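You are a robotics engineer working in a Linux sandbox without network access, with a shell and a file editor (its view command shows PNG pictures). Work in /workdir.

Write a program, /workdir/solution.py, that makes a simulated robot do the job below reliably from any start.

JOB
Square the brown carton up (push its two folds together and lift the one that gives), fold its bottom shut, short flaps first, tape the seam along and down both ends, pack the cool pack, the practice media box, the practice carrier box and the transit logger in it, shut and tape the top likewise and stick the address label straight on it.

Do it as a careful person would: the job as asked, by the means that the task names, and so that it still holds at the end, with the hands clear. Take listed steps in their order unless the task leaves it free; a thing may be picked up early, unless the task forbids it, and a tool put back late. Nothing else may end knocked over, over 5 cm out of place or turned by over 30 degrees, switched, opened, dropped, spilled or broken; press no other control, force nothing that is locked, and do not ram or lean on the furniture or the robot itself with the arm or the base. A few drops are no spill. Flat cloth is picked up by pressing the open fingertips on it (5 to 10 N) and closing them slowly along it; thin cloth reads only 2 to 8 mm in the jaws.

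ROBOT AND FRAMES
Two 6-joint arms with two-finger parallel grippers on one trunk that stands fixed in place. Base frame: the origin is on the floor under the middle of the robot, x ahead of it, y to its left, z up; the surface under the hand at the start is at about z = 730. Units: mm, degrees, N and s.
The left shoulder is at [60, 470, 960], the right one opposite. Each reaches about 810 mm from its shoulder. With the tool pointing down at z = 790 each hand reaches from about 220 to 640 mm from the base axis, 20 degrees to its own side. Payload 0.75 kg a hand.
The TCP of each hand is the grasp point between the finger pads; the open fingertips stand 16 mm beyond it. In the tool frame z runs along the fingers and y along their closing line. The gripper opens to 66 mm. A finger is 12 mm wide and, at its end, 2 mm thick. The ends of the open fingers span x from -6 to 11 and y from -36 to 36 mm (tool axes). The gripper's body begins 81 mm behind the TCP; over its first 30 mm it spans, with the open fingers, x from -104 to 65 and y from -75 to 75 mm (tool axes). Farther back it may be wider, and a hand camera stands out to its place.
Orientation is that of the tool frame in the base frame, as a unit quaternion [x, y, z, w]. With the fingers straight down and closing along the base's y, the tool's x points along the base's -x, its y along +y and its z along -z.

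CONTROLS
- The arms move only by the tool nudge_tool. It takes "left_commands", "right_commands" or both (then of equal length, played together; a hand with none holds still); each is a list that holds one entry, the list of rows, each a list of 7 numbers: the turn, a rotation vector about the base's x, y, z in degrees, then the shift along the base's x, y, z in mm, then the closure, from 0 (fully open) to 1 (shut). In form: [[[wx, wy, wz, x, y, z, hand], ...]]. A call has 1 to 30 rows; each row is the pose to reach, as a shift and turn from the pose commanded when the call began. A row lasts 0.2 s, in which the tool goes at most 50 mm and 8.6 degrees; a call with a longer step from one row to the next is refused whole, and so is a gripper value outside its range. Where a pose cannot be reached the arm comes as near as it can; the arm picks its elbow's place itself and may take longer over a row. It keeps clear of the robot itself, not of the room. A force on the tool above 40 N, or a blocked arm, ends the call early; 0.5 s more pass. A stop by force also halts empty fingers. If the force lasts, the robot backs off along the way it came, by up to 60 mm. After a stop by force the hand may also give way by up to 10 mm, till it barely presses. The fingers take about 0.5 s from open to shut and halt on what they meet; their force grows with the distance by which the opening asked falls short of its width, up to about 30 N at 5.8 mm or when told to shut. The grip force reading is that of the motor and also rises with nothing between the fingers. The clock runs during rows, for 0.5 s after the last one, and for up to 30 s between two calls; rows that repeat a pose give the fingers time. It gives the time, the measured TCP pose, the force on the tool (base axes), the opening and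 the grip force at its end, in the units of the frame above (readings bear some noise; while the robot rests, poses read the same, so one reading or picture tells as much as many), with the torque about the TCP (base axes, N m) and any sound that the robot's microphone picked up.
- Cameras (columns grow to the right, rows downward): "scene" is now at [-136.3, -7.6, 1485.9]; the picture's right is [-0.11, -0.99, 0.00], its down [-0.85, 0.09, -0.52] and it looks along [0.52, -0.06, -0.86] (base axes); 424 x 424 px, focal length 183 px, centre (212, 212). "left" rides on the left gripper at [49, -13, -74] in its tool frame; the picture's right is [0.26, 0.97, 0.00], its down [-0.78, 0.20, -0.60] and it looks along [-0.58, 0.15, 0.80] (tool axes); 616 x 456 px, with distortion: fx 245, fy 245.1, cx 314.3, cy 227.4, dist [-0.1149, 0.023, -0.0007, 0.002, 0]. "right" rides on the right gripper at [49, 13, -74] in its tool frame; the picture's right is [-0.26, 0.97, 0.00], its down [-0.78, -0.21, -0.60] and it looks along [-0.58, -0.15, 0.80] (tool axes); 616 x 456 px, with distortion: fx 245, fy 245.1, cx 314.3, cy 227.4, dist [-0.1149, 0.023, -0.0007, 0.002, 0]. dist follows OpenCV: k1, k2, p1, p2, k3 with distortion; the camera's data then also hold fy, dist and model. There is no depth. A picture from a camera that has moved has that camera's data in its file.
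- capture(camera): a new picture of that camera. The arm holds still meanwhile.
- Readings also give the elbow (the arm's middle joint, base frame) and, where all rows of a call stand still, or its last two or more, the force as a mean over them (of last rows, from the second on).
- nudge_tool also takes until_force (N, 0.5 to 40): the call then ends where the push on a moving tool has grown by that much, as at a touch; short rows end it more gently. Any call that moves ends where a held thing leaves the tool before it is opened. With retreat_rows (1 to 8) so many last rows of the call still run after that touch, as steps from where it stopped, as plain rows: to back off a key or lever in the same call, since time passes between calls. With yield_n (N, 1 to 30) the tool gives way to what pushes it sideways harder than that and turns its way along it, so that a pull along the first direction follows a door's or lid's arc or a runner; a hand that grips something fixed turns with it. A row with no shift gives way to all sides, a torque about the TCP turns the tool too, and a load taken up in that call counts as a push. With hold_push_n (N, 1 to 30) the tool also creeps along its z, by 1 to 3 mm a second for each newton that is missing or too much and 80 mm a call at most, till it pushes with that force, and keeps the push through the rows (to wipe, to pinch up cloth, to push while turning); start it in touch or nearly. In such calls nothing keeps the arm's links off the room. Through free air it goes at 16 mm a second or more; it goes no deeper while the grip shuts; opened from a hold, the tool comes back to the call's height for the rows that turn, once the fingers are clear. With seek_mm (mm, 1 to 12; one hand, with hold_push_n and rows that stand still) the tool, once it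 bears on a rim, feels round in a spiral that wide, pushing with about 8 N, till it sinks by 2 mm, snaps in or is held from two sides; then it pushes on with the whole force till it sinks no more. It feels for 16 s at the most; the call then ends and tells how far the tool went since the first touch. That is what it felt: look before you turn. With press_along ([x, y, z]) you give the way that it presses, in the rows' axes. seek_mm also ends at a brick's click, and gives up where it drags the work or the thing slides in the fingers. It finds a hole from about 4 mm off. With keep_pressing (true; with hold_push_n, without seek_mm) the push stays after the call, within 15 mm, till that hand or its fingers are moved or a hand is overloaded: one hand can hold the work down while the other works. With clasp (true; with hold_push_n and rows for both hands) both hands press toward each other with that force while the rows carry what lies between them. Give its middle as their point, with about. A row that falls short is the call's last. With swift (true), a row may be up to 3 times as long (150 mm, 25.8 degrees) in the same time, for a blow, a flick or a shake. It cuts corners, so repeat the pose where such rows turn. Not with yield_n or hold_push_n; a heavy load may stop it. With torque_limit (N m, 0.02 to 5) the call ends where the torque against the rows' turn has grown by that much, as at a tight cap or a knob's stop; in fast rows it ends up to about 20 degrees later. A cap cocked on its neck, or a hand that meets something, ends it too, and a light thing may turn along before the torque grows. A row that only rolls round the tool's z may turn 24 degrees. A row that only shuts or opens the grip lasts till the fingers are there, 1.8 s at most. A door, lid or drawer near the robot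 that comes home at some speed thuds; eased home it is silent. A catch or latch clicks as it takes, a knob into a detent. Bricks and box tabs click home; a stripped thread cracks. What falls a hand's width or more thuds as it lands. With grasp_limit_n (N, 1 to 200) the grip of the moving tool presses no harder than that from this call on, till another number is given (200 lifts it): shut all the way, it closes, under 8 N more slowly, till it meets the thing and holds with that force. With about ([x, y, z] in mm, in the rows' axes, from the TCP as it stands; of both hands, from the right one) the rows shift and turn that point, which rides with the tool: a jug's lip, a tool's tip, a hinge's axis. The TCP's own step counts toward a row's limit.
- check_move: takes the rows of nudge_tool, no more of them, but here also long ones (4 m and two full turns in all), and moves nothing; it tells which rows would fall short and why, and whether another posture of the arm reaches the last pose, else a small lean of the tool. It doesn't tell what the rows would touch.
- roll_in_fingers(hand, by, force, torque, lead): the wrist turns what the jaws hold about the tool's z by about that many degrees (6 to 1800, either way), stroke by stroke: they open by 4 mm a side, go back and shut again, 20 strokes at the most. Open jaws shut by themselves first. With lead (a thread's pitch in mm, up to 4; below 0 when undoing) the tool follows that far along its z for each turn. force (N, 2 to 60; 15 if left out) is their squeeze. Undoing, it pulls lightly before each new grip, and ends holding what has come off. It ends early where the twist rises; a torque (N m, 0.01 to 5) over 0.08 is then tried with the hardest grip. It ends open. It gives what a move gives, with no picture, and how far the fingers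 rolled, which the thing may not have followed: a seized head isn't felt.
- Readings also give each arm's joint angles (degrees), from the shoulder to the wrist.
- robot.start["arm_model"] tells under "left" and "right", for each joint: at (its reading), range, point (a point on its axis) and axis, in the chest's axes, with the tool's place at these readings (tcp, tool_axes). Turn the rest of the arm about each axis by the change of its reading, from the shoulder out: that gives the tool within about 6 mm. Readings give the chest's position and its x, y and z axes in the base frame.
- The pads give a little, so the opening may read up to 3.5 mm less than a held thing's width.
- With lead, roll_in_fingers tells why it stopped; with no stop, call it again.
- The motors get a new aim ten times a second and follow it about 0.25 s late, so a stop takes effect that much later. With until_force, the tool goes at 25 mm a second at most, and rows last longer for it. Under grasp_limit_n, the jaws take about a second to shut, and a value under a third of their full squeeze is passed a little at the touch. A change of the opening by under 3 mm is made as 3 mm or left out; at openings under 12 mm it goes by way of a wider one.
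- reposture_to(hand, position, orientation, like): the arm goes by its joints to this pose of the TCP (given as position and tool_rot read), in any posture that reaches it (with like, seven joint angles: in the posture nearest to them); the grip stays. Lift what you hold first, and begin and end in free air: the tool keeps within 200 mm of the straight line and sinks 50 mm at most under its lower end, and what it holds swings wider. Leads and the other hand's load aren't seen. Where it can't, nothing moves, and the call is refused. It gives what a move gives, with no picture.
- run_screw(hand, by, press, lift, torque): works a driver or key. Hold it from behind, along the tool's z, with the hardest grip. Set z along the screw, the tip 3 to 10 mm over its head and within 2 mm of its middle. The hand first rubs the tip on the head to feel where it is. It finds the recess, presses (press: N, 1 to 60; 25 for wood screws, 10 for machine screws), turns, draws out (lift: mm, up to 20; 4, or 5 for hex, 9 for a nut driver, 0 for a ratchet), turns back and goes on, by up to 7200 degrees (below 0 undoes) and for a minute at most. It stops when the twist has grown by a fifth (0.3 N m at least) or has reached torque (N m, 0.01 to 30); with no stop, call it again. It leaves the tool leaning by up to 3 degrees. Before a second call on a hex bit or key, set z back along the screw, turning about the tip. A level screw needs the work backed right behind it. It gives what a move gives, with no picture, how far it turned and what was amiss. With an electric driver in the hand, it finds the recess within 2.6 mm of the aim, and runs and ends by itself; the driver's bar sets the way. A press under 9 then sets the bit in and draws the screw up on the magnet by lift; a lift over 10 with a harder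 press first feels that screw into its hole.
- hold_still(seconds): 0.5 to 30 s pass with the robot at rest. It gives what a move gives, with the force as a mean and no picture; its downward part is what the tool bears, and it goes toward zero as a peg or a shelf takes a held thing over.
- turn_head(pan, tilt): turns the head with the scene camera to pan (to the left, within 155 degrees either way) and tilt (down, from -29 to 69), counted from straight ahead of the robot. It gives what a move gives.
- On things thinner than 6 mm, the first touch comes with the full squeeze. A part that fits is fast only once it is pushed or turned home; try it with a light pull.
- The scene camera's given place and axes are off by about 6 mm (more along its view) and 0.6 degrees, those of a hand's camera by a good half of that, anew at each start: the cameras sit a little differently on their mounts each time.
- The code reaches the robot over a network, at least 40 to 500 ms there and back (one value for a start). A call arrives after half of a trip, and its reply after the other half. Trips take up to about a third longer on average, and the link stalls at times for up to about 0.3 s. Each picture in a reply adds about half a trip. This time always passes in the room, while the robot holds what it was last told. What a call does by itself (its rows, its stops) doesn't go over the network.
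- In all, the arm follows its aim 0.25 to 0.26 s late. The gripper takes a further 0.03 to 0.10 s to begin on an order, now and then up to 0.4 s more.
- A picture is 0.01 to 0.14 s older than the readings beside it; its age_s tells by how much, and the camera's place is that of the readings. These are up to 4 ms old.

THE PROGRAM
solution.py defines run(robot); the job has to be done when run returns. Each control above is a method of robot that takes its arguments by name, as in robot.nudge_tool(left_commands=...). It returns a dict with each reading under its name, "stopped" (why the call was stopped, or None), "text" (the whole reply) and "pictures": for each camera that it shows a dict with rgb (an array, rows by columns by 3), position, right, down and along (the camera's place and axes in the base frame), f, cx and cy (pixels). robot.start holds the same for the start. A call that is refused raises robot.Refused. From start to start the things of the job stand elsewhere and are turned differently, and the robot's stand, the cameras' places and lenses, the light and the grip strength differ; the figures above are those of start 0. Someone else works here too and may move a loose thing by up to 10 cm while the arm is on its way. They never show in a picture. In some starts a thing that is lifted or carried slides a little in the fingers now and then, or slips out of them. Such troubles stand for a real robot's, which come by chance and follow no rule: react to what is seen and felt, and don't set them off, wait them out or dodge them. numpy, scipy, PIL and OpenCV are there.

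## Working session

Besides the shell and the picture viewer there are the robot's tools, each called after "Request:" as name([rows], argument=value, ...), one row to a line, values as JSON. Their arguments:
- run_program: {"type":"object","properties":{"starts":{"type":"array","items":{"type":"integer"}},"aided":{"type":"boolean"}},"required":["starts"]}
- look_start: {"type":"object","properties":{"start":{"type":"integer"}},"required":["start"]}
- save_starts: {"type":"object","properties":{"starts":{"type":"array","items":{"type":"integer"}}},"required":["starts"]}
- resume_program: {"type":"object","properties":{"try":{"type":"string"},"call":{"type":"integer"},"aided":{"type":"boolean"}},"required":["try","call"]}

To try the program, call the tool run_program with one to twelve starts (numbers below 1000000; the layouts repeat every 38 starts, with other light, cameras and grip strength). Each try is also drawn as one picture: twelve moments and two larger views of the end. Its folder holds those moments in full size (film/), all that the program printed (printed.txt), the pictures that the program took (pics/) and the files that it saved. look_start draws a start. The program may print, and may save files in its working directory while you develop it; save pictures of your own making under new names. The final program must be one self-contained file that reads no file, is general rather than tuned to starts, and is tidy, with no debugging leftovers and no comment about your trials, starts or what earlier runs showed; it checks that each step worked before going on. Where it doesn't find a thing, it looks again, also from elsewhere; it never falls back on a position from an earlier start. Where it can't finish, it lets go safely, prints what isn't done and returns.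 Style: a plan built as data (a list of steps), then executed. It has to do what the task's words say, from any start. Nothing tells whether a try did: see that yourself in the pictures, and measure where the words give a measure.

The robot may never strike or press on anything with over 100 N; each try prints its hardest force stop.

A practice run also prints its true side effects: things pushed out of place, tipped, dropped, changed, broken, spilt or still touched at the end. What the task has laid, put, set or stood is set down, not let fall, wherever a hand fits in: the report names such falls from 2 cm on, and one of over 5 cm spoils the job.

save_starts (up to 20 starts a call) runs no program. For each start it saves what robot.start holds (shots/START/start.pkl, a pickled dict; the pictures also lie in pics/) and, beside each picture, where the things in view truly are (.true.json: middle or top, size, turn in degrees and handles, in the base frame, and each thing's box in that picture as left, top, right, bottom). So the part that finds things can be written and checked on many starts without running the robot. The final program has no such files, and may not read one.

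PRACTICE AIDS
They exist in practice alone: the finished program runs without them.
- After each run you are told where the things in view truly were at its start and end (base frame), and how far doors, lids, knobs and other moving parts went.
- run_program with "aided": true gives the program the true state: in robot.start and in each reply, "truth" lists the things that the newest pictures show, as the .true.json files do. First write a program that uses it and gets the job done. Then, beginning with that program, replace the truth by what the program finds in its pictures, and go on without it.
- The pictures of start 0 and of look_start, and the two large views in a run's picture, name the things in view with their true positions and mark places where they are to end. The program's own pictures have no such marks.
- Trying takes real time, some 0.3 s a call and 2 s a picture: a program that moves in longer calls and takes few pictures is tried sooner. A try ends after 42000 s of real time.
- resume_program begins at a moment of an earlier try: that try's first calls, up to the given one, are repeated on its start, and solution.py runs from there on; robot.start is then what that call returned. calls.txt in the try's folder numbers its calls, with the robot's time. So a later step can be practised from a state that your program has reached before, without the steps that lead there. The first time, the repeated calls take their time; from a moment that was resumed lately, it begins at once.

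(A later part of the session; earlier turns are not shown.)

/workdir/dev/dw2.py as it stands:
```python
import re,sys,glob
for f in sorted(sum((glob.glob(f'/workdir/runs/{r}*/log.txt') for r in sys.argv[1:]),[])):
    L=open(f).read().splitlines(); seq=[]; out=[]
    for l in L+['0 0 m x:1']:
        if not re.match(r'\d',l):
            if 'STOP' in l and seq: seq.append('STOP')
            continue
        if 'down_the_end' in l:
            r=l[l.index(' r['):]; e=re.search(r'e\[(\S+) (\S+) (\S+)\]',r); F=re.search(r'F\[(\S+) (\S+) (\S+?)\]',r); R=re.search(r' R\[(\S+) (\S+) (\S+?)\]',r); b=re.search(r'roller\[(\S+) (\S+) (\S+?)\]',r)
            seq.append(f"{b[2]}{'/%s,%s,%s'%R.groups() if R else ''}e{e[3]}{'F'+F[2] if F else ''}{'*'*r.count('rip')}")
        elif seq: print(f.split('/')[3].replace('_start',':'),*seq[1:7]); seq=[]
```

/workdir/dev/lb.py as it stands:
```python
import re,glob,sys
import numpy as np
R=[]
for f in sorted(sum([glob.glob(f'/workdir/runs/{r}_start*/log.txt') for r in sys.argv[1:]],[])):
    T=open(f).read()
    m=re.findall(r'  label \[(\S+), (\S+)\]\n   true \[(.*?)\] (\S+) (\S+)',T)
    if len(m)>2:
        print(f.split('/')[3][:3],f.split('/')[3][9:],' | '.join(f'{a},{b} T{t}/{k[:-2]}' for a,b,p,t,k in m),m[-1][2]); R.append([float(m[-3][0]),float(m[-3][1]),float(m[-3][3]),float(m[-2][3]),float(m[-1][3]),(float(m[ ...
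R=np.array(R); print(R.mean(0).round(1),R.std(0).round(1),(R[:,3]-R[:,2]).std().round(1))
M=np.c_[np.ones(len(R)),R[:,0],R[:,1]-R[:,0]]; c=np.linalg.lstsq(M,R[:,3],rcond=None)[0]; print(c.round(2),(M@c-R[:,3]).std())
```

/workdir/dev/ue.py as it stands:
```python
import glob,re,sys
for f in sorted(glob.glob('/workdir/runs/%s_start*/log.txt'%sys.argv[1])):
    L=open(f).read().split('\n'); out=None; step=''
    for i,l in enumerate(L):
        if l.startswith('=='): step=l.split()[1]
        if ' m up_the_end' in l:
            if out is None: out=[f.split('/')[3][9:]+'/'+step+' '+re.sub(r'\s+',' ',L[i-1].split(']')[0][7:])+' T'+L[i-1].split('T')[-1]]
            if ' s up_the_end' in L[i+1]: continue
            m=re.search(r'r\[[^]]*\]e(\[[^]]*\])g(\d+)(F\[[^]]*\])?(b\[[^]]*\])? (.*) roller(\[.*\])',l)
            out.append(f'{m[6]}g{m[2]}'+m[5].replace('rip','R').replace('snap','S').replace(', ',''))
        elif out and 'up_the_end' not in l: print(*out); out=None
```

View /workdir/tmp/m.png

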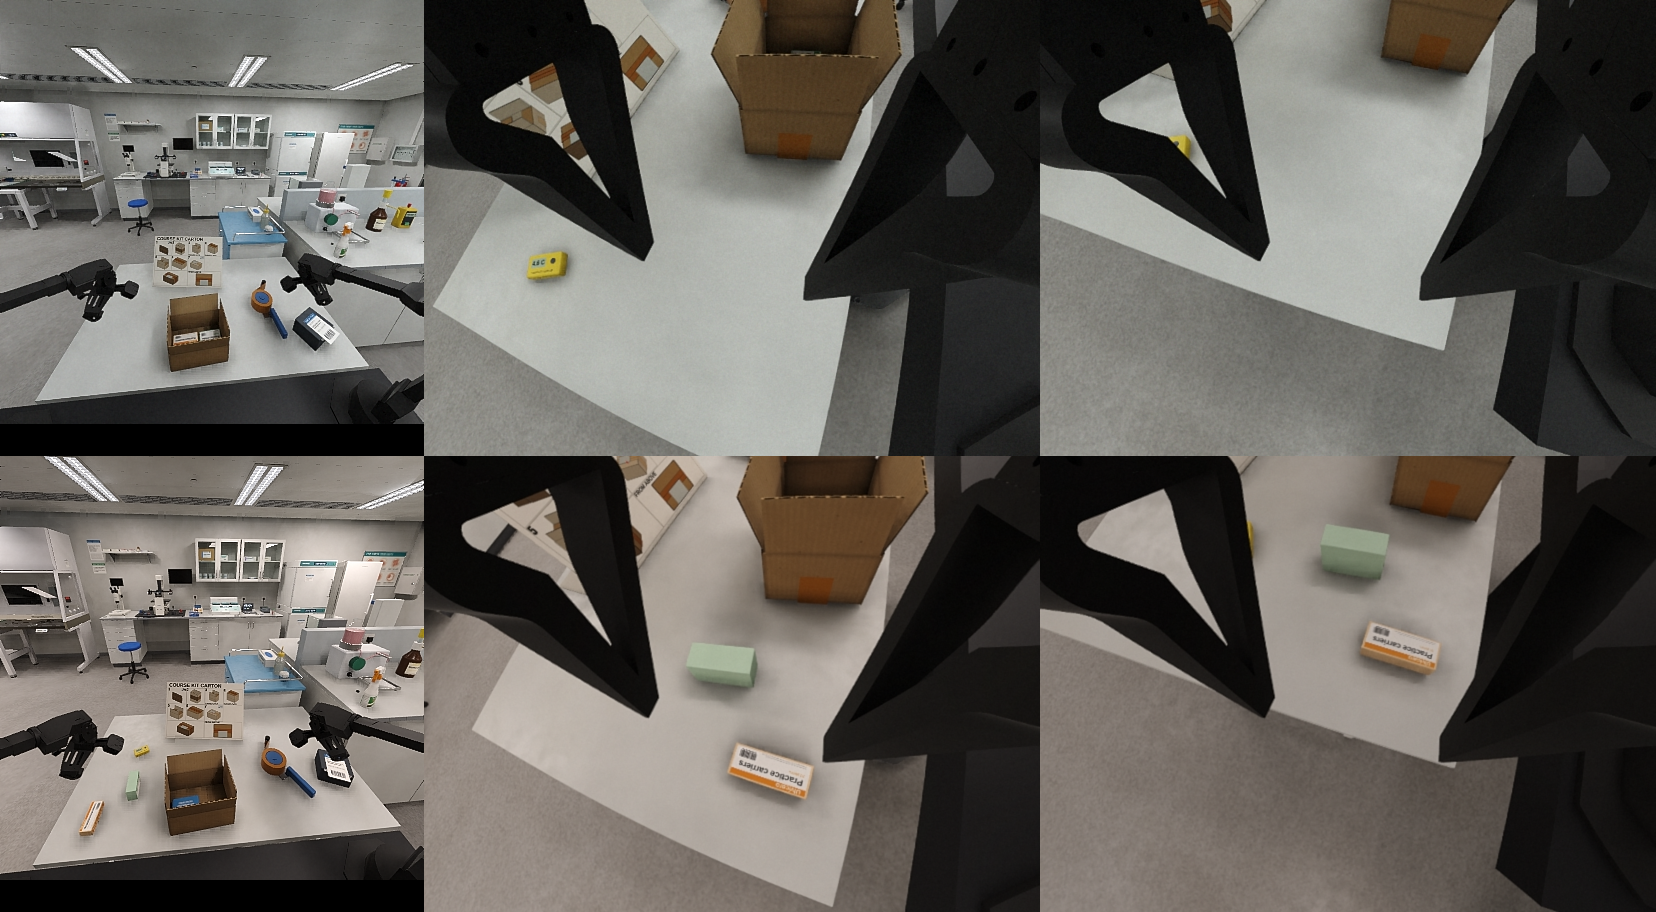

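```bash
cd /workdir && for r in 114_start152 114_start154 117_start122 117_start190 117_start207; do echo $r; grep -E "^  find|left the tool;" runs/$r/log.txt | grep -B1 -A1 -m1 "left the tool" | cut -c1-120; done; grep -c "not squarely" runs/1{09,13,14,17}_start*/log.txt | grep -v ":0"; echo; grep -nE "^!!|^==|STOP|SHORT|^  box|^  bare|^  gun" runs/117_start201/log.txt | sed -n '18,75p' | cut -c1-170
```

```text
114_start152
  find transit logger [512 380 25] T[512 380 27 9 0]
  STOP 443 stopped in row 5 (left hand): the held thing left the tool; the commanded pose is now the measured one
  find transit logger [511 380 25] T[518 381 32 9 0]
114_start154
  find cool pack [550 321 44] T[550 320 45 12 0]
  STOP 393 stopped in row 5 (left hand): the held thing left the tool; the commanded pose is now the measured one
  find cool pack [530 314 43] T[536 316 48 12 0]
117_start122
  find transit logger [549 276 90] T[550 277 -90 9 0]
  STOP 686 stopped in row 5 (left hand): the held thing left the tool; the commanded pose is now the measured one
  find transit logger [547 279 90] T[547 282 -87 9 0]
117_start190
  find practice media box [511 468 178] T[515 469 179 19 0]
  STOP 376 stopped in row 5 (left hand): the held thing left the tool; the commanded pose is now the measured one
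  find practice media box [519 467 186] T[519 465 -176 19 0]
117_start207
  find practice media box [402 317 95] T[404 316 96 19 0]
  STOP 430 stopped in row 5 (left hand): the held thing left the tool; the commanded pose is now the measured one
  find practice media box [403 311 99] T[403 311 98 19 0]
runs/113_start167/log.txt:2

125:  box [370 16 5 126] s-2 [0 3 55 56] 0.98 T[371 15 5 126] p90 r-0 s-1 lb54 rb54
126:== 5 fold the far bottom flap call 188 clock 301 07:54:21
128:  box [373 14 5 126] s-2 [0 2 55 56] 0.98 T[371 15 5 126] p90 r-0 s-1 lb54 rb54
143:  box [369 18 6 126] s-2 [0 48 88 93] 0.98 T[370 18 6 126] p90 r0 s-2 bb44 lb84 rb88
144:  box [369 18 6 126] s-2 [0 48 88 93] 0.98 T[370 18 6 126] p90 r0 s-2 bb44 lb84 rb88
145:== 6 fold the near bottom flap call 209 clock 344 07:55:11
147:  box [367 18 6 126] s-2 [2 48 88 90] 0.97 T[370 18 6 126] p90 r0 s-2 bb44 lb84 rb88
154:  box [377 20 10 126] s-2 [47 56 90 90] 0.97 T[377 19 9 126] p90 r-0 s-2 bb51 fb45 lb88 rb88
155:  box [377 20 10 126] s-2 [47 56 90 90] 0.97 T[377 19 9 126] p90 r-0 s-2 bb51 fb45 lb88 rb88
156:== 7 tape the bottom call 223 clock 372 07:55:40
158:  box [375 16 9 126] s-2 [47 56 90 90] 0.97 T[377 19 9 126] p90 r0 s-2 bb51 fb45 lb88 rb88
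160:  box [374 17 9 126] s-2 [47 56 90 90] 0.97 T[377 19 9 126] p90 r0 s-2 bb51 fb45 lb88 rb88
166:  box [420 -118 20 126] s-2 [47 56 90 90] 0.97 T[422 -116 21 126] p90 r-0 s-2 bb51 fb45 lb87 rb88
169:  box [422 -118 22 126] s-2 [47 56 90 90] 0.97 T[422 -116 21 126] p90 r0 s-2 bb51 fb45 lb87 rb88
173:  box [423 -117 21 126] s-2 [90 90 90 90] 0.98 T[424 -116 21 126] p90 r0 s-2 bb90 fb90 lb90 rb90
185:  gun [-2.2 -1. ] [-1 -3 7] T[-1 0 14 0 -1]
189:  gun [-2.2 -1.6] [-2 -5 7] T[-2 1 14 3 0]
190:  gun [-2.1 -2.1] [1 -7 7] T[-2 1 14 3 0]
202:  gun [3.3 1.8] [5 6 -11] T[5 1 18 7 1]
206:  gun [2.6 0.8] [4 3 -9] T[4 1 18 7 0]
208:  gun [2.6 0.8] [4 3 -8] T[4 1 18 7 -1]
210:  gun [2.5 0.3] [4 1 -8] T[4 1 18 6 -1]
212:  gun [2.3 0.1] [8 1 -8] T[3 1 18 5 -1]
214:  gun [2. 0.] [8 0 -7] T[3 1 18 6 -1]
216:  gun [2.  1.4] [8 5 -7] T[4 1 18 5 -1]
222:  gun [-0.   1.9] [8 6 0] T[3 1 18 4 -1]
224:  gun [-2.   0.4] [7 1 7] T[2 1 18 2 -1]
226:  gun [-3.   0.4] [7 1 10] T[1 1 18 1 0]
228:  gun [-3.   0.4] [7 1 10] T[2 1 18 1 0]
230:  gun [-3.   0.4] [7 1 10] T[1 1 18 1 0]
232:  gun [-3.   2.4] [8 8 10] T[2 1 18 0 0]
234:  gun [-2.  -0.6] [6 -2 7] T[2 1 18 1 0]
236:  gun [-2.  -0.6] [6 -2 7] T[2 2 18 1 0]
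239:  gun [-2.  -1.1] [6 -4 7] T[2 1 17 1 0]
241:  gun [-1.8 -1.1] [6 -4 6] T[2 2 18 1 -1]
243:  gun [-1.7 -1.9] [6 -7 6] T[3 2 18 0 -1]
245:  gun [-11.3  -2.1] [0 -7 37] T[1 1 19 -4 -2]
247:  gun [-11.3  -1.1] [0 -4 38] T[1 0 19 -5 -2]
249:  gun [-11.3  -5.6] [-3 -18 37] T[0 0 19 -6 -2]
251:  gun [-16.4  -5.6] [-8 -18 53] T[1 0 19 -10 -3]
253:  gun [-16.4  -5.6] [-8 -18 53] T[0 0 19 -9 -3]
255:  gun [-17.4  -5.1] [-9 -17 56] T[0 -1 20 -10 -4]
257:  gun [-17.4  -5.1] [-9 -17 56] T[1 -1 20 -9 -4]
259:  gun [-17.4  -6.1] [-10 -20 56] T[0 -1 20 -9 -4]
265:  gun [-9.3 -2.1] [1 -7 31] T[1 0 20 -6 0]
269:  gun [-10.3  -2.1] [1 -7 34] T[1 -1 20 -6 0]
271:  gun [-10.3  -1.6] [1 -5 34] T[0 0 19 -6 0]
273:  gun [-16.4  -1.1] [-5 -4 54] T[0 0 19 -8 1]
276:  gun [-15.3  -0.6] [-3 -2 50] T[1 1 19 -8 0]
278:  gun [-16.4  -2.6] [-6 -8 53] T[1 0 20 -8 -1]
280:  gun [-15.3  -2.6] [-4 -9 50] T[2 0 20 -8 0]
282:  gun [-16.4  -2.1] [-5 -7 53] T[1 0 20 -8 -1]
284:  gun [-16.4  -1.6] [-5 -5 54] T[1 0 20 -7 -1]
286:  gun [-18.4  -3.6] [-9 -12 60] T[0 -1 21 -10 -1]
288:  gun [-18.4  -3.1] [-8 -10 60] T[0 -1 21 -10 -2]
290:  gun [-18.4  -4.1] [-9 -13 59] T[1 -1 21 -10 -1]
292:  gun [-18.4  -3.6] [-9 -12 60] T[0 -1 21 -10 -2]
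297:  gun [-18.4  -3.1] [-8 -10 60] T[1 -3 21 -11 0]
```

```bash
cd /workdir && cat src/h_tape.py
```

```text
# ---------------------------------------------------------------- taping

TAPING_SPOT = Place(418, -119, 21.5)
GUN_GRIP, GUN_ROLLER, GUN_WEIGHT = vec(49, 0, 17), vec(234, -33, 29), vec(125, 10, 29)
GUN_TOE, GUN_RIDGE = vec(243, -38, 0), unit((-88, 108, 0))  # the line on which it rests when its handle is propped up
GUN_HOLD = rot_y(-4) @ DOWN
GUN_ALOFT = vec(43, -18, 122, -104, 116, -10)
FIRST_YAW = 20  # the most with which the wrist gets the gun to the first end
LAST_BEND = 42  # a straighter elbow at the last end makes the joints' friction read as a great force
WALL = HALF_LENGTH + 12  # where the roller's axis is when it touches an end wall
LANDING = -101  # where it comes down on the top
HEADINGS = (-118, -100, -25, 60, 108, 119), (-4, 3, -5, -11, -20, -36)  # places along the seam, and the gun's lean


def warmth(view, full=0.15):
    """For each pixel: 1 where it is reddish, like the tape, and -1 where it is bluish, like the gun."""
    r, g, b = channels(view)
    return np.clip((r - b) / (r + g + b + 0.05) / full, -1, 1)


class HeldGun:
    """How the tape gun sits in the right hand, and the strokes that its roller makes on the carton."""

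    def __init__(self, job):
        self.job, self.rig, self.arm = job, job.rig, job.rig.right
        self.slip = self.hub_error = np.zeros(2)
        self.overhang = self.aside = self.steering = 0.0
        self.laid, self.pressure = LANDING, 9.0
        for self.skew in range(7):
            if self.arm.joints(self.at(WALL + 2, -14, -68)[self.arm])[2] > ELBOW_KINK + LAST_BEND:
                break

    def in_tool(self, points, slip):
        return (points - GUN_GRIP + X * self.overhang) @ rotation((0, *slip)).T @ GUN_HOLD

    def means(self, values, view, points, slips):
        placed = np.array([self.in_tool(points, slip) for slip in slips]) @ self.arm.now.R.T + self.arm.now.p
        return sample(values, view, placed).mean(1)

    def seen_overhang(self):
        """How far the gun has slid forward in the fingers, by where its handle seems to end."""
        view, = self.rig.look(self.arm)
        values, xs = warmth(view), np.arange(30, 150)
        along = [self.means(values, view, np.array([(x, y, 43) for y in (-2, 1, 4)]), [self.slip])[0] for x in xs]
        return max((xs[np.cumsum(along).argmin()] + self.overhang - 72) / 2.2, -5)

    def seen_slip(self):
        """How far the gun has turned in the fingers: by the hub in its roll and, where it shows, by its roller's black end."""
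        view, = self.rig.look(self.arm)
        slips = np.mgrid[-20:22, -12:12:0.5].reshape(2, -1).T
        slips = slips[slips @ (1, -2) <= 30]  # beyond that, the handle's end would be taken for the hub
        roll, hub = (self.means(warmth(view), view, np.vstack([disc(*GUN_HUB, radius)[0] for radius in radii]), slips)
                     for radii in ((39, 43, 47), (25, 29, 33)))
        if (roll - hub).max() < 0.2 or not 15 < self.arm.gap < 28:
            raise Trouble("the tape gun has slipped")
        unlikely = 0.012 * np.maximum(abs(slips[:, 1]), 2)
        guess, level = slips[(roll - hub - unlikely).argmax()] + self.hub_error, colours(view)[2]
        around = cv2.morphologyEx(np.pad(level, ((0, 21), (0, 0))), cv2.MORPH_CLOSE, np.ones((21, 1)))[:-21]
        changes, end = np.mgrid[-4:4.1:0.25, -5:5.1:0.5].reshape(2, -1).T, GUN_ROLLER + skin((-8, -9, 25), (8, 9, 25), 4)
        darkness, colour = (self.means(values, view, end, guess + changes) for values in (1 - level / (around + 0.03), warmth(view, 0.5)))
        scores = darkness - np.maximum(colour - 0.27, 0) - 0.006 * (changes ** 2).sum(1)
        change = changes[scores.argmax()] * (scores.max() > 0.5)
        self.hub_error = np.clip(self.hub_error + 0.3 * change, -4.5, 4.5)
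        return guess + change

    def measure(self, rolling=False):
        """A roller that bears on the card does not skid. The hand follows it till the gun is upright, and then steers it."""
        pitch, twist = self.seen_slip()
        self.slip = np.clip(pitch, min(self.slip[0], -1), max(self.slip[0], 2)) if rolling else pitch, twist
        self.steering = np.clip(self.roller((pitch, twist))[0] - self.aside - 2, -12, 3) if rolling else self.steering / 2

    def at(self, y, z, heading=None, force=(0, 0)):
        """The roller at y along the seam and z above it, the gun's head turned from straight down toward y."""
        c, s = cos_sin(np.interp(y, *HEADINGS) if heading is None else heading)
        lid, righting = self.job.box.lid, rot_y(np.clip(self.slip[0], -1, 6) - self.slip[0])
        yaws = min(FIRST_YAW - lid.yaw, 0), self.steering, self.steering, self.skew
        R = rot_z(np.interp(y, (-115, -90, 82, 108), yaws)) @ frame(-X, (0, s, -c)) @ righting @ GUN_HOLD
        return {self.arm: lid.pose((self.aside, y, z), R, self.in_tool(GUN_ROLLER, self.slip), (0, *force), SHUT)}

    def roller(self, slip=None):
        return self.job.box.lid.local(self.arm.now.p + self.arm.now.R @ self.in_tool(GUN_ROLLER, self.slip if slip is None else slip))

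    def lay(self, *stations, **pace):
        """Move, and tell how often tape was heard to come off the roll."""
        before = self.rig.heard.count("rip")
        self.rig.move(*stations, **pace)
        return self.rig.heard.count("rip") - before

    def insist(self, stroke, *arguments):
        """Make a stroke, if need be again and a little to either side, till it lays tape."""
        holding_down = {self.rig.left: self.rig.left.goal}
        for attempt, self.aside in enumerate((self.aside, -4, 4)):
            try:
                if stroke(attempt, *arguments):
                    return
            except Overload:  # a stop slackens both arms
                self.rig.move(holding_down, speed=5)
        raise Trouble("no tape comes off the gun")

    def up_the_end(self, attempt):
        """The push grows till the tape takes, and further on the way up, since the gun gives in the fingers."""
        if attempt:
            self.withdraw()
        self.measure()
        self.overhang = self.seen_overhang()
        if self.overhang > 20:
            raise Trouble("the tape gun has slid in the fingers")
        self.measure()
        self.rig.move(self.at(-WALL - 16, -50), speed=12, turn=3)
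        self.rig.settle(self.arm, within=3, tries=2)
        self.rig.move(self.at(2 - WALL, -50, force=(3, 0)), speed=3)
        for z, push in ((-50, 7.5), (-47, 9), (-44, 10.5), (-41, 12)):
            if self.lay(self.at(2 - WALL, z, force=(push, 0)), speed=3):
                return self.lay(self.at(2 - WALL, -9, force=(min(push + 2, 13), 0)), self.at(2 - WALL, -5, force=(8, 0)), speed=4)
        return False

    def land(self, y):
        self.rig.move(self.at(self.roller()[1], 27), speed=6, turn=3)
        self.rig.move(self.at(y, 25), speed=8, turn=3)
        self.measure()
        self.rig.move(self.at(y, 22), speed=5, turn=3)
        self.rig.settle(self.arm, tries=2)
        self.rig.move(self.at(y, 12, force=(0.5, -8)), speed=3)

    def roll(self, end):
        """Roll along the top for as long as tape comes. The pressure is reckoned anew from the height felt on the way."""
        start = self.roller()[1]
        for y in np.linspace(start, end, int(abs(end - start) / 22) + 2):
            self.measure(rolling=True)
            _, felt, z = self.roller()
            if self.lay(self.at(y, np.clip(z, 2, 20), force=(1.5, -self.pressure)), speed=5, turn=2):
                self.laid = self.roller()[1]
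            if self.roller()[1] < (felt + y) / 2 - 8:
                raise Trouble("the roller is caught")
            if self.roller()[1] > self.laid + 33:
                self.pressure = min(self.pressure + 1, 11)
                return False
        return True

    def along_the_top(self, attempt, end):
        if attempt:
            self.land(max(self.laid - 40, LANDING))
        return self.roll(end)

    def down_the_end(self, attempt):
        """The roller is drawn ever harder against the wall till tape comes, and only then goes a step further down."""
        if attempt:
            self.withdraw()
            self.land(70)
            self.roll(108)
        self.rig.move(self.at(118, 12, force=(1.5, -6)), self.at(WALL + 2, 9, -42, (1, -1)), speed=3, turn=2)
        self.measure()
        self.rig.move(self.at(WALL + 6, -14, -68), speed=4, turn=2)
        self.measure()
        y, z, height = WALL + 2, -14, self.roller()[2]
        aim, push, laid = -9, 2.5, 0
        while push < 11 and -64 < height < 2 and laid > -43:
            z += np.clip(aim - height, -14, 4)
            heading = np.interp(self.job.box.lid.z + z, (48, 82), (-60, -69))  # the hand has to stay above the robot's stand
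            taken = self.lay(self.at(y - 2, z, heading, (-push, 0)), speed=2.5, turn=1.2)
            y, before, height = np.clip(self.roller()[1], WALL - 16, WALL + 2), height, self.roller(self.seen_slip())[2]
            if taken:
                aim, push, laid = height - 14, max(push + 0.3, 4.5), (before + height) / 2
            else:
                aim, push = aim - 1, push + 1
        return laid < -37

    def withdraw(self):
        """Take the roller off the wall that it may be on, and up."""
        _, y, z = self.roller()
        if z < 10 and abs(y) > 100:
            y = np.sign(y) * (WALL + 10)
        self.rig.move(self.at(y, z), speed=3, turn=2)
        self.rig.move(self.at(y, max(z, 34)), speed=6, turn=2)
        self.rig.settle(self.arm, within=6, tries=2)

    def cut(self):
        """Tip the blade against the tape and draw the gun away."""
        z = self.roller()[2]
        self.rig.move(self.at(WALL - 5, z, -34, (-7, 0)), speed=3, turn=2)
        self.rig.move(self.at(WALL + 16, z + 5), self.at(WALL + 16, 45), self.at(0, 70), self.at(-145, 60), speed=14, turn=3)


def gun_way(job, place, allowance=ZERO, slip=0.0):
    """Stations by which the gun leaves the table. It is tipped onto its head, for held level it would swivel in the fingers."""
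    arm, blocks = job.rig.right, job.obstacles(but=GUN)

    def tipped(angle, aside):
        c, s = cos_sin(angle)
        foot = place.toward(Place(255, place.y + aside, 0), angle / 68)
        return foot.pose(GUN_GRIP * (1, 1, c) + Z * 200 * s, rot_y(angle) @ GUN_HOLD, allowance, grip=SHUT)

    def room(pose):
        return min(30, *(block.gap(arm.surface(pose)) for block in blocks))

    asides = sorted(range(-30, 76, 5), key=abs)
    way = [max((tipped(angle, aside) for aside in asides), key=room) for angle in np.linspace(8, 68 - slip, 9)]
    return [{arm: pose} for pose in (*way, way[-1].shifted((-105, 0, 86)))]


def note_gun_held(job, place, pose):
    arm, gun = job.rig.right, HeldGun(job)
    del job.places[GUN]
    job.held[arm], job.gun = (GUN, place, pose), gun
    arm.carried = gun.in_tool(np.vstack([skin(*block, pitch=45) for block in GUN.bulk]), gun.slip)
    arm.load = (4.5, gun.in_tool(GUN_WEIGHT, gun.slip))
    gun.measure()


def take_gun(job):
    """The nearer its head the gun is held, the firmer; but the fingertips have to get down to the table behind its plate."""
    rig, arm = job.rig, job.rig.right

    def hand(place, lift, back=0):
        return place.pose(GUN_GRIP + (-back, 0, lift), GUN_HOLD, grip=closure(38))

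    place = job.approach(GUN, *(lambda place, lift=lift: {arm: hand(place, lift)} for lift in (98, 45, 13)), within=1.5)
    for back in (0, 4, 8, 12):
        pose = hand(place, 0, back)
        if back:
            rig.move({arm: arm.goal.gripping(pose.grip)}, hold=1)
            rig.move({arm: hand(place, 13, back)}, speed=6)
            rig.settle(arm, within=1.5, tries=2)
        rig.move({arm: pose._replace(force=Z * -3.5)}, speed=3, hold=1)
        rig.ease(arm)
        rig.move({arm: arm.goal.gripping(SHUT)}, hold=3)
        if arm.gap < 21.3:
            note_gun_held(job, place, pose)
            rig.move(*gun_way(job, place, X * back @ GUN_HOLD), speed=11, turn=3)
            rig.travel({arm: arm.pose(GUN_ALOFT, SHUT)}, [], speed=14, turn=4)
            return job.gun
    raise Trouble("the tape gun's handle does not get deep enough into the fingers")


def put_gun_back(job):
    """On the way down the gun's head is kept off the table, on which it would jam."""
    rig, arm, gun, home = job.rig, job.rig.right, job.gun, job.gun_home
    job.travel({arm: arm.pose(GUN_ALOFT, SHUT)}, speed=16, turn=4)
    with contextlib.suppress(Trouble):
        gun.measure()
    slip = np.clip(gun.slip[0], 0, 10)
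    head = gun.in_tool(GUN_ROLLER + X * 16, (slip, 0))
    low, *tipping = gun_way(job, home, head - (GUN_ROLLER - GUN_GRIP) @ GUN_HOLD, slip)[::-1]
    rig.travel(low, [], speed=16, turn=4)
    rig.settle(arm, within=5, tries=2)
    rig.move(*tipping, speed=11, turn=3)
    set_down(job, arm, home, home.pose(GUN_GRIP - X * gun.overhang, GUN_HOLD, grip=closure(38)))


def fallen(x, y, yaw, tilt):
    """The pose of a gun with its toe at x and y, whose handle may have come down on something."""
    return Place(x, y, yaw).pose(ZERO, rotation(GUN_RIDGE * tilt), GUN_TOE)


def fallen_model(*values):
    gun = fallen(*values)
    return [part._replace(faces=part.faces @ gun.R.T + gun.p) for part in GUN.parts]


def find_fallen_gun(job):
    views = []
    for lookout in (1, 2, 0):
        job.park(job.rig.right, lookout=lookout)
        views += job.rig.look("scene", job.rig.right)
    fits = []
    for tilt in (0, 22, 34, 46):
        parts = [part._replace(faces=part.faces - Z * TABLE) for part in fallen_model(0, 0, 0, tilt)]
        guesses = search(Thing(GUN.name, parts, [], GUN.y_range, GUN.yaws), views)
        fits += [fit(fallen_model, (*guess, tilt), (6, 6, 3, 4), views, size=170) for guess in guesses]
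    values, agreement = max(fits, key=lambda entry: entry[1])
    if agreement < GUN.likeness:
        raise Trouble("the fallen tape gun is not to be seen")
    return values


def fetch_fallen_gun(job):
    """Draw a gun that has slipped out of the fingers back to its place."""
    rig, arm, home = job.rig, job.rig.right, job.gun_home

    def hand(back):
        gun = fallen(*values)
        return {arm: Pose(gun.p + gun.R @ (GUN_GRIP + Z * back), gun.R @ GUN_HOLD, closure(50))}

    values = find_fallen_gun(job)
    job.travel(hand(98))
    for back in (45, 4):
        values, _ = fit(fallen_model, values, (4, 4, 2, 2), rig.look("scene", arm), pull=10)
        rig.move(hand(back), speed=10)
    pose = home.pose(GUN_GRIP + Z * 4, GUN_HOLD, grip=closure(38))
    rig.move({arm: arm.goal.gripping(SHUT)}, hold=3)
    note_gun_held(job, home, pose)
    job.gun_fell = False
    rig.move(*gun_way(job, home)[int(abs(values[3]) / 9)::-1], speed=6, turn=2)
    set_down(job, arm, home, pose)
    job.park(arm)


def bare_spots(box, views):
    """The spots along the seam and down both ends where the card shows no stronger colour than beside them."""
    scene, ends = views[0], dict(zip((1, -1), views[1:]))
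    spots = [([scene, ends[np.sign(y)]], y, 0) for y in range(-102, 103, 12)]
    spots += [([ends[side]], side * HALF_LENGTH, -depth) for side in ends for depth in (12, 22, 32, 40)]

    def taped(view, y, z):
        on, beside = (np.median(sample(colours(view)[1], view, box.lid.world([[(side * x, y, z) for x in xs] for side in (1, -1)])))
                      for xs in ((8, 12, 16), (33, 38, 43)))
        return on > 1.2 * beside

    return [(y, z) for witnesses, y, z in spots if not any(taped(view, y, z) for view in witnesses)]


def tape_seam(job):
    """The left hand holds the flaps shut while the right one runs the gun up one end, along the seam and down the other."""
    rig, (left, right) = job.rig, job.rig.arms

    def astride(box, z, press=0.0):
        middle = FLAP / 2 * (cos_sin(box.near)[1] - cos_sin(box.far)[1]) * min(z / 50, 1)
        return {left: box.lid.tip((middle, 70, z), rot_z(-8) @ sideways(left, 28), -Z * press)}

    def on_far_flap(z, press=0.0):
        return {left: job.box.lid.tip((60, 92, z), rot_z(-42) @ sideways(left, 68), -Z * press, SHUT)}

    def run_the_gun():
        gun.insist(gun.up_the_end)
        rig.move(gun.at(-WALL - 3, 10, force=(3, 1)), gun.at(-WALL, 26), speed=5, turn=3)
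        gun.land(LANDING)
        gun.insist(gun.along_the_top, -62)
        gun.overhang += np.clip(gun.roller()[2] - 12, -10, 10)
        gun.insist(gun.along_the_top, -25)
        job.taped = True
        rig.move(astride(job.box, 45), speed=6)
        rig.move(on_far_flap(35), speed=15)
        rig.settle(left, tries=2)
        rig.move(on_far_flap(0, 12), speed=5)
        gun.insist(gun.along_the_top, 108)
        gun.insist(gun.down_the_end)
        gun.cut()

    slide_box(job, TAPING_SPOT, 20)
    job.park(right)
    box = job.approach(None, lambda box: astride(box, 95))
    rig.move(astride(box, 62), speed=20)
    rig.settle(left, tries=2)
    rig.move(astride(box, 0, 10), speed=6)
    job.box = box._replace(**dict.fromkeys(FLAPS, 90))
    job.see_box()
    gun = take_gun(job)
    job.travel(gun.at(-150, 70), speed=14, turn=3.5)
    try:
        run_the_gun()
    except Trouble:
        gun.withdraw()
        raise
    rig.move(on_far_flap(50), speed=8)
    if not succeeds("putting the tape gun back", put_gun_back, job):
        recover(job)
    views = inspect(job)
    if bare_spots(job.box, views):
        raise Trouble("the tape has gaps")
    job.box = job.box._replace(**dict.fromkeys(FLAPS, 90))
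```

```bash
cd /workdir && grep -nE "^!!|^==|STOP|SHORT|^  box|^  bare" runs/117_start201/log.txt | sed -n '32,70p' | cut -c1-170; cat dev/tq.sh; python3 dev/ue.py 117; python3 dev/dw2.py 117;  python3 dev/lb.py 117
```

```text
173:  box [423 -117 21 126] s-2 [90 90 90 90] 0.98 T[424 -116 21 126] p90 r0 s-2 bb90 fb90 lb90 rb90
307:  box [458 -126 36 126] s-2 [89 89 85 101] 0.98 T[458 -124 36 126] p90 r0 s-2 bb90 fb90 lb90 rb90
308:  bare [(-113.5, -12)]
309:!! the tape has gaps
314:  box [457 -125 36 126] s4 [89 89 85 90] 0.98 T[458 -124 36 126] p90 r-0 s-2 bb90 fb90 lb90 rb90
316:  box [457 -122 39 126] s4 [89 89 87 81] 0.97 T[458 -124 36 126] p90 r0 s-2 bb90 fb90 lb90 rb90
318:  box [457 -131 38 126] s4 [89 89 87 81] 0.98 T[458 -124 36 126] p90 r0 s-2 bb90 fb90 lb90 rb90
320:  box [456 -131 39 126] s4 [89 89 87 81] 0.97 T[458 -124 36 126] p90 r0 s-2 bb90 fb90 lb90 rb90
322:  box [457 -130 40 126] s4 [89 89 87 81] 0.96 T[458 -124 36 126] p90 r0 s-2 bb90 fb90 lb90 rb90
324:  box [457 -131 38 126] s4 [89 89 87 81] 0.96 T[458 -124 36 126] p90 r0 s-2 bb90 fb90 lb90 rb90
326:  box [457 -131 39 126] s4 [89 89 87 81] 0.97 T[458 -124 36 126] p90 r0 s-2 bb90 fb90 lb90 rb90
327:!! things keep moving
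332:  box [457 -123 35 126] s3 [89 89 87 81] 0.98 T[458 -124 36 126] p90 r-0 s-2 bb90 fb90 lb90 rb90
334:  box [457 -123 39 126] s3 [90 89 89 81] 0.98 T[458 -124 36 126] p90 r0 s-2 bb90 fb90 lb90 rb90
336:  box [456 -129 39 126] s3 [90 89 89 81] 0.96 T[458 -124 36 126] p90 r0 s-2 bb90 fb90 lb90 rb90
338:  box [456 -129 40 126] s3 [90 89 89 81] 0.96 T[458 -124 36 126] p90 r0 s-2 bb90 fb90 lb90 rb90
340:  box [456 -130 40 126] s3 [90 89 89 81] 0.97 T[458 -124 36 126] p90 r0 s-2 bb90 fb90 lb90 rb90
342:  box [456 -130 40 126] s3 [90 89 89 81] 0.97 T[458 -124 36 126] p90 r0 s-2 bb90 fb90 lb90 rb90
344:  box [457 -131 38 126] s3 [90 89 89 81] 0.97 T[458 -124 36 126] p90 r0 s-2 bb90 fb90 lb90 rb90
345:!! things keep moving
350:  box [458 -124 35 126] s2 [90 89 89 81] 0.98 T[458 -124 36 126] p90 r-0 s-2 bb90 fb90 lb90 rb90
352:  box [457 -123 38 126] s2 [89 89 93 85] 0.98 T[458 -124 36 126] p90 r0 s-2 bb90 fb90 lb90 rb90
354:  box [453 -131 36 126] s2 [89 89 90 85] 0.97 T[458 -124 36 126] p90 r0 s-2 bb90 fb90 lb90 rb90
356:  box [454 -132 34 126] s2 [89 89 90 85] 0.97 T[458 -124 36 126] p90 r0 s-2 bb90 fb90 lb90 rb90
358:  box [454 -132 34 126] s2 [89 89 90 85] 0.97 T[458 -124 36 126] p90 r0 s-2 bb90 fb90 lb90 rb90
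360:  box [454 -131 34 126] s2 [89 89 90 85] 0.96 T[458 -124 36 126] p90 r0 s-2 bb90 fb90 lb90 rb90
361:!! something is in the hands' way
366:  box [459 -127 36 126] s4 [89 89 90 85] 0.98 T[458 -124 36 126] p90 r-0 s-2 bb90 fb90 lb90 rb90
368:  box [457 -122 37 126] s4 [87 89 91 88] 0.97 T[458 -124 36 126] p90 r0 s-2 bb90 fb90 lb90 rb90
370:  box [457 -129 40 126] s4 [87 89 90 88] 0.97 T[458 -124 36 126] p90 r0 s-2 bb90 fb90 lb90 rb90
372:  box [457 -130 39 126] s4 [87 89 90 88] 0.96 T[458 -124 36 126] p90 r0 s-2 bb90 fb90 lb90 rb90
374:  box [458 -130 37 126] s4 [87 89 90 88] 0.97 T[458 -124 36 126] p90 r0 s-2 bb90 fb90 lb90 rb90
376:  box [458 -132 37 126] s4 [87 89 90 88] 0.97 T[458 -124 36 126] p90 r0 s-2 bb90 fb90 lb90 rb90
378:  box [457 -131 38 126] s4 [87 89 90 88] 0.97 T[458 -124 36 126] p90 r0 s-2 bb90 fb90 lb90 rb90
379:!! things keep moving
384:  box [457 -123 35 126] s2 [87 89 90 88] 0.98 T[458 -124 36 126] p90 r-0 s-2 bb90 fb90 lb90 rb90
386:  box [457 -124 38 126] s2 [87 87 90 87] 0.98 T[458 -124 36 126] p90 r0 s-2 bb90 fb90 lb90 rb90
#!/bin/bash
# usage: tq.sh RUN fromcall tocall
awk -v a=$2 -v b=$3 '/^[0-9]/{on=($1>=a&&$1<=b)} on' /workdir/runs/$1/log.txt | grep -v "^  box" | sed -E 's/^([0-9]+) [0-9]+ [mst] ([a-z_]+):[0-9]*([0-9]{2}) l\[[^r]*r\[[^]]*\]/\1 \2:\3 /; s/T\[([0-9 -]*)\] p.*/B[\1]/; s/b\[[^]]*\]//; s/  +/ /g' | awk '{printf "%s%s", (/^ /?"":"\n"), $0}' | sed -E 's/gun \[([^]]*)\] \[[^]]*\]/gun(\1)/' | cut -c1-${4:-170}; echo
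119/7 -0.3 2.  T[6 -2 13 3 0] [-1 -129 -51]g19 [-2 -119 -51]g20 [-5 -113 -50]g20 [-6 -105 -47]g21R [-6 -99 -8]g22RR
119/17 -5.8 2.1 T[3 -2 15 -3 0] [0 -129 -51]g19 [-2 -119 -51]g20R [-3 -111 -8]g20SR
122/7 -3.3 1.9 T[2 0 11 0 0] [-1 -132 -52]g19 [-3 -123 -52]g20 [-5 -116 -50]g20 [-6 -110 -46]g21R [-8 -102 -6]g22RR
122/7 4.7 0.9 T[0 0 10 7 0] [0 -127 -52]g20 [-1 -118 -52]g20 [-3 -113 -52]g20 [-5 -107 -49]g21R [-5 -100 -9]g22RR
122/17 6.1 2.8 T[2 1 12 9 1] [-2 -132 -51]g19 [-2 -121 -50]g20R [-4 -111 -7]g21R
153/7 -3.3 1.4 T[-1 -1 12 0 0] [-1 -127 -52]g19 [-3 -120 -53]g20 [-5 -115 -52]g20 [-5 -109 -48]g21 [-5 -101 -45]g22R [-5 -101 -9]g22RR
153/17 -5.9 1.6 T[0 0 13 -4 0] [-1 -127 -50]g19 [-2 -118 -50]g20R [-4 -111 -7]g21R
169/7 -1.9 1.9 T[9 3 7 0 0] [0 -130 -53]g19 [-3 -118 -53]g20 [-4 -113 -52]g21 [-4 -108 -50]g21 [-6 -102 -46]g22
169/7 3. 1.8 T[13 4 8 4 0] [-4 -129 -54]g19 [-6 -120 -54]g20 [-9 -113 -53]g21 [-9 -107 -49]g21 [-10 -99 -46]g22
169/7 4.2 2.2 T[15 4 7 6 0] [15 -68 -22]g26R [11 -47 -21]g26 [7 -39 -17]g25 [6 -32 -13]g24 [4 -26 -9]g23
169/7 3.2 1.6 T[4 3 5 5 -1] [1 -127 -48]g20 [-3 -117 -49]g20 [-4 -113 -46]g21 [-5 -108 -44]g21R [-7 -97 -4]g22RR
169/17 -8.2 2.3 T[6 4 10 -6 0] [-1 -130 -52]g19 [-2 -123 -52]g20R [-2 -111 -8]g20SR
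190/7 2.8 0.  T[-1 -1 9 3 0] [-3 -126 -52]g20 [-2 -116 -51]g20 [-5 -113 -50]g21R [-5 -104 -8]g21RR
194/7 2.9 0.8 T[0 1 10 4 0] [0 -128 -51]g20 [0 -122 -51]g20 [-2 -118 -50]g20 [-3 -114 -48]g20R [-4 -107 -9]g21RR
194/17 2.5 0.8 T[0 0 10 3 0] [1 -127 -50]g20 [1 -121 -49]g20R [-2 -116 -7]g20RR
199/7 4.4 1.  T[0 0 11 6 -1] [0 -130 -51]g20 [-1 -123 -51]g20 [-3 -118 -51]g20 [-4 -114 -48]g21R [-4 -107 -8]g21RR
201/7 -2.1 -2.1 T[-2 1 14 3 0] [-2 -120 -51]g18 [-3 -115 -51]g18 [-6 -112 -50]g18 [-6 -111 -48]g18 [-6 -107 -44]g19R [-6 -106 -8]g19RR
207/7 -1.9 0.5 T[2 1 8 -1 0] [-1 -126 -51]g20 [-1 -122 -51]g20 [-3 -118 -50]g20 [-5 -114 -47]g20 [-5 -109 -44]g21R [-5 -107 -8]g21RR
207/17 -0.6 0.9 T[2 -1 9 -1 0] [-1 -129 -51]g20 [-1 -123 -51]g20R [-4 -118 -9]g20SRR
56/7 5. 1.2 T[3 1 11 8 1] [0 -128 -50]g19 [-2 -117 -51]g20R [-4 -109 -7]g21RR
56/17 4.5 2.7 T[1 1 10 7 1] [2 -130 -49]g20 [1 -120 -49]g21R [-2 -111 -6]g22SRSRR
117:119 133e1 127e-8F21 126e-10 124e-12 122e-12* 118e-3
117:119 133e7 127e-2F20 125e-3F20 122e-1F21 115e-3* 112e2*
117:122 131e4 125e-6F21 123e-5F21 121e-6F22* 120e0* 118e3*
117:122 134e6 127e-4F22 127e-7* 126e5* 126e5 123e3
117:122 134e5 120e-5 118e-5 117e-6 114e-4 110e-4*
117:122 133e12 124e2F21 123e2 120e2* 115e10* 113e10*
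117:122 133e4 131e-5* 130e3 127e3 122e2* 116e-6*
117:153 131e7 130e-1F21* 127e5* 124e5* 123e7 117e2
117:153 135e4 129e-5 128e-7 126e-6 123e-8* 120e-3*
117:153 133e3 128e2 126e0 123e-7 119e-5* 114e-4*
117:153 135e8 128e1 126e0 126e-2 123e0* 119e9
117:169 135e9 128e-3 128e-4 126e3* 126e7* 125e8
117:169 132e2 124e4 123e-5* 122e3 118e1* 115e1
117:169 133e8 122e-5 120e-4 118e-2 114e-3* 109e5
117:190 133e3 127e-5F21 125e-5 118e-7* 116e-4 114e-4
117:194 134e12 126e4 126e0 125e-1* 124e12* 123e13
117:194 136e5 126e-4 125e-5F19* 124e4* 124e2 123e-1*
117:199 133e9 124e-2* 123e6* 122e6* 121e4 118e-1
117:201 132e10 129e2F22* 125e8* 125e11 123e6 112e-2F20
117:201 135e2 118e-8 114e-8 114e-7 112e-8* 111e2
117:207 132e6 124e-5 123e-7* 122e4 122e4 122e3
117:207 133e2 122e-8 121e-7* 120e0 120e0 119e-3
117:56 135e9 123e-1 121e-1F21 120e-1F21 117e0* 115e7*
117:56 135e5 125e5 124e-3* 124e4* 123e0* 119e-4*
117 119 -2.5,9.5 T-3.2/12 | 0.5,11.5 T0.8/11 | -0.5,-0.5 T-0.2/0 | 0.5,0.5 T-0.4/0 2 2 0
117 122 0.5,10.5 T0.5/9 | -0.5,-0.5 T-0.5/0 | 0.5,0.5 T-0.1/0 8 1 0
117 153 1.5,12.5 T2.6/10 | 0.5,0.5 T0.6/0 | -0.5,0.5 T-0.2/0 0 2 0
117 169 2.5,8.5 T3.0/6 | 0.5,9.5 T1.0/8 | 0.5,-1.5 T0.0/0 | -0.5,-0.5 T-0.3/0 -8 2 0
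117 194 2.5,11.5 T2.8/8 | 0.5,9.5 T1.8/8 | -0.5,0.5 T-0.2/0 | -1.5,-0.5 T-1.2/0 -6 4 0
117 207 3.5,6.5 T4.6/7 | 1.5,8.5 T1.6/8 | 1.5,1.5 T1.6/0 | 1.5,1.5 T1.9/0 2 4 0
117 56 2.5,7.5 T2.7/5 | -0.5,3.5 T0.7/5 | -0.5,-0.5 T-0.3/0 | -0.5,-0.5 T-0.3/0 -3 3 0
[ 0.6  9.4  1.3  0.1 -0.1  0. ] [0.6 2.7 0.7 0.7 0.9 0.7] 0.6
[ 1.1   1.19 -0.2 ] 0.15509932151690375
```

```bash
cd /workdir && dev/tq.sh 117_start201 262 300 150; echo ...; dev/tq.sh 117_start201 325 440 150
```

```text
264 take_gun:06 e[0 -1 0]g38 
265 take_gun:13 e[-2 -2 -1]g38 
266 ease:34 e[0 0 0]g38 
267 take_gun:15 e[0 1 0]g20  gun(-2.2 -1. ) T[-1 0 14 0 -1]
270 take_gun:18 e[2 0 3]g19 roller[-224 -204 -60] 
272 take_gun:19 e[3 -1 4]g19 roller[-40 -299 320] 
274 tape_seam:37 e[3 -1 0]g19 roller[1 -151 71]  gun(-2.2 -1.6) T[-2 1 14 3 0] gun [-2.1 -2.1] [1 -7 7] T[-2 1 14 3 0]
278 up_the_end:98 e[1 0 3]g18 roller[1 -140 -47] 
279 up_the_end:99 e[0 -1 -1]g18 roller[0 -142 -51] 
280 up_the_end:00 e[-1 4 -1]g18 roller[-2 -120 -51] 
281 up_the_end:02 e[-2 10 -1]g18 roller[-3 -115 -51] 
282 up_the_end:02 e[-3 12 -3]g18 roller[-6 -112 -50] 
283 up_the_end:02 e[-2 15 -4]g18 roller[-6 -111 -48] 
284 up_the_end:02 e[-3 18 -3]g19 rip roller[-6 -107 -44] 
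285 up_the_end:03 e[-2 17 -4]g19 rip, rip roller[-6 -106 -8] 
286 run_the_gun:14 e[0 -1 -2]g18 roller[-2 -125 24] 
287 land:07 e[1 -2 -2]g18 roller[-1 -125 25] 
288 land:08 e[1 -2 -1]g18 roller[1 -102 25]  gun(3.3 1.8) T[5 1 18 7 1]
290 land:10 e[0 -1 -2]g18 roller[-1 -101 20] 
292 land:11 e[0 -1 2]g18 roller[2 -103 24] 
293 land:12 e[1 -3 3]g18 rip roller[4 -101 16]  gun(2.6 0.8) T[4 1 18 7 0]
295 roll:20 e[1 1 -1]g18 roller[2 -95 16]  gun(2.6 0.8) T[4 1 18 7 -1]
297 roll:20 e[1 -1 -1]g18 rip roller[1 -78 16]  gun(2.5 0.3) T[4 1 18 6 -1]
299 roll:20 e[1 -2 -1]g18 rip roller[2 -62 16]  gun(2.3 0.1) T[3 1 18 5 -1]

...

326 roll:20 e[2 -1 -2]g18 rip roller[2 97 10] 
328 down_the_end:40 e[-3 -3 3]g18 rip roller[-4 131 8]  gun(-2. -1.1) T[2 1 17 1 0]
330 down_the_end:42 e[-1 -3 10]g18 roller[-1 132 -8]  gun(-1.8 -1.1) T[2 2 18 1 -1]
332 down_the_end:49 e[-4 0 2]g18F[1 22 -7] rip roller[-3 129 -18]  gun(-1.7 -1.9) T[3 2 18 0 -1]
334 down_the_end:49 e[0 -5 8]g18 rip roller[-1 125 -26]  gun(-11.3 -2.1) T[1 1 19 -4 -2]
336 down_the_end:49 e[-1 -3 11]g18 roller[-1 125 -39]  gun(-11.3 -1.1) T[1 0 19 -5 -2]
338 down_the_end:49 e[-1 -4 6]g19 roller[-2 123 -47]  gun(-11.3 -5.6) T[0 0 19 -6 -2]
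340 down_the_end:49 e[7 -13 -2]g19F[2 20 -9] roller[2 112 -50]  gun(-16.4 -5.6) T[1 0 19 -10 -3]
342 down_the_end:49 e[8 -15 -3]g19 roller[3 98 -46]  gun(-16.4 -5.6) T[0 0 19 -9 -3]
344 down_the_end:49 e[7 -14 -2]g19F[0 21 -9] roller[2 97 -42]  gun(-17.4 -5.1) T[0 -1 20 -10 -4]
346 down_the_end:49 e[7 -16 -2]g19F[0 21 -9] roller[1 96 -40]  gun(-17.4 -5.1) T[1 -1 20 -9 -4]
348 down_the_end:49 e[7 -16 -2]g19 roller[1 96 -40]  gun(-17.4 -6.1) T[0 -1 20 -9 -4]
351 withdraw:62 e[-5 7 3]g19 snap roller[-7 108 -38] 
352 withdraw:63 e[0 -2 0]g18 roller[-2 94 33] 
352 withdraw:64 e[0 -2 0]g18 roller[-2 94 33] 
353 land:07 e[1 -2 3]g18 roller[-2 92 30] 
354 land:08 e[2 -2 2]g18 roller[-1 68 27]  gun(-9.3 -2.1) T[1 0 20 -6 0]
356 land:10 e[0 -3 6]g18 roller[-2 69 27] 
358 land:11 e[0 -1 -3]g18 roller[-6 69 20] 
359 land:12 e[-2 5 1]g18 rip roller[-4 72 13]  gun(-10.3 -2.1) T[1 -1 20 -6 0]
361 roll:20 e[-1 4 0]g18 roller[-4 71 12]  gun(-10.3 -1.6) T[0 0 19 -6 0]
363 roll:20 e[-2 4 -4]g18 rip roller[-7 82 10]  gun(-16.4 -1.1) T[0 0 19 -8 1]
365 roll:20 e[-4 11 -21]g18 roller[-14 118 -9] 
367 down_the_end:40 e[-6 3 -3]g18 roller[-11 133 4]  gun(-15.3 -0.6) T[1 1 19 -8 0]
369 down_the_end:42 e[-5 1 2]g18 roller[-9 135 -15]  gun(-16.4 -2.6) T[1 0 20 -8 -1]
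371 down_the_end:49 e[4 -8 -8]g18 roller[-5 118 -17]  gun(-15.3 -2.6) T[2 0 20 -8 0]
373 down_the_end:49 e[0 -3 -8]g18 roller[-7 114 -15]  gun(-16.4 -2.1) T[1 0 20 -8 -1]
375 down_the_end:49 e[-2 -1 -7]g18 roller[-8 114 -14]  gun(-16.4 -1.6) T[1 0 20 -7 -1]
377 down_the_end:49 e[-1 -2 -8]g18 rip roller[-8 112 -15]  gun(-18.4 -3.6) T[0 -1 21 -10 -1]
379 down_the_end:49 e[-3 -2 2]g18 roller[-8 111 -21]  gun(-18.4 -3.1) T[0 -1 21 -10 -2]
381 down_the_end:49 e[-4 -2 0]g18 rip roller[-9 111 -34]  gun(-18.4 -4.1) T[1 -1 21 -10 -1]
383 down_the_end:49 e[-4 -2 1]g18 rip roller[-9 111 -47]  gun(-18.4 -3.6) T[0 -1 21 -10 -2]
386 cut:69 e[0 -4 -10]g18 snap roller[-6 118 -57] 
388 cut:70 e[0 4 -2]g18 roller[-4 -141 59] 
389 tape_seam:43 e[0 4 -2]g18 roller[-5 -141 58] 
390 put_gun_back:27 e[0 0 1]g18 roller[-41 -254 307]  gun(-18.4 -3.1) T[1 -3 21 -11 0]
393 put_gun_back:33 e[-1 0 3]g18 roller[-197 -220 -16] 
394 put_gun_back:34 e[1 -1 0]g18 roller[-191 -221 -15] 
396 put_gun_back:35 e[3 -1 3]g17 roller[41 -297 -77] 
397 set_down:24 e[2 0 3]g17 roller[61 -298 -70] 
399 set_down:25 e[0 1 0]g17 roller[58 -303 -76] 
400 set_down:27 e[1 0 0]g17 roller[58 -305 -90] 
401 set_down:30 e[0 -2 -1]g38 
402 set_down:31 e[-2 -1 -3]g38 
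403 inspect:51 e[-1 -2 -2]  bare [(-113.5, -12)]
!! the tape has gaps
407 let_go:35 e[-1 -1 -3] 
408 let_go:36 e[-2 -1 -4] 
409 let_go:37 e[-1 -2 -5] 
410 let_go:44 e[0 0 1] 
414 inspect:51 e[-1 0 -2] 
418 slide_box:09 e[-1 0 0] 
422 slide_box:09 e[-1 0 -1] 
426 slide_box:09 e[-1 1 -7] 
430 slide_box:09 e[-1 0 -7] 
434 slide_box:09 e[1 0 -4] 
!! things keep moving
438 let_go:35 e[0 1 -8] 
439 let_go:36 e[-8 9 -3] 
440 let_go:37 e[1 11 -9] 
```

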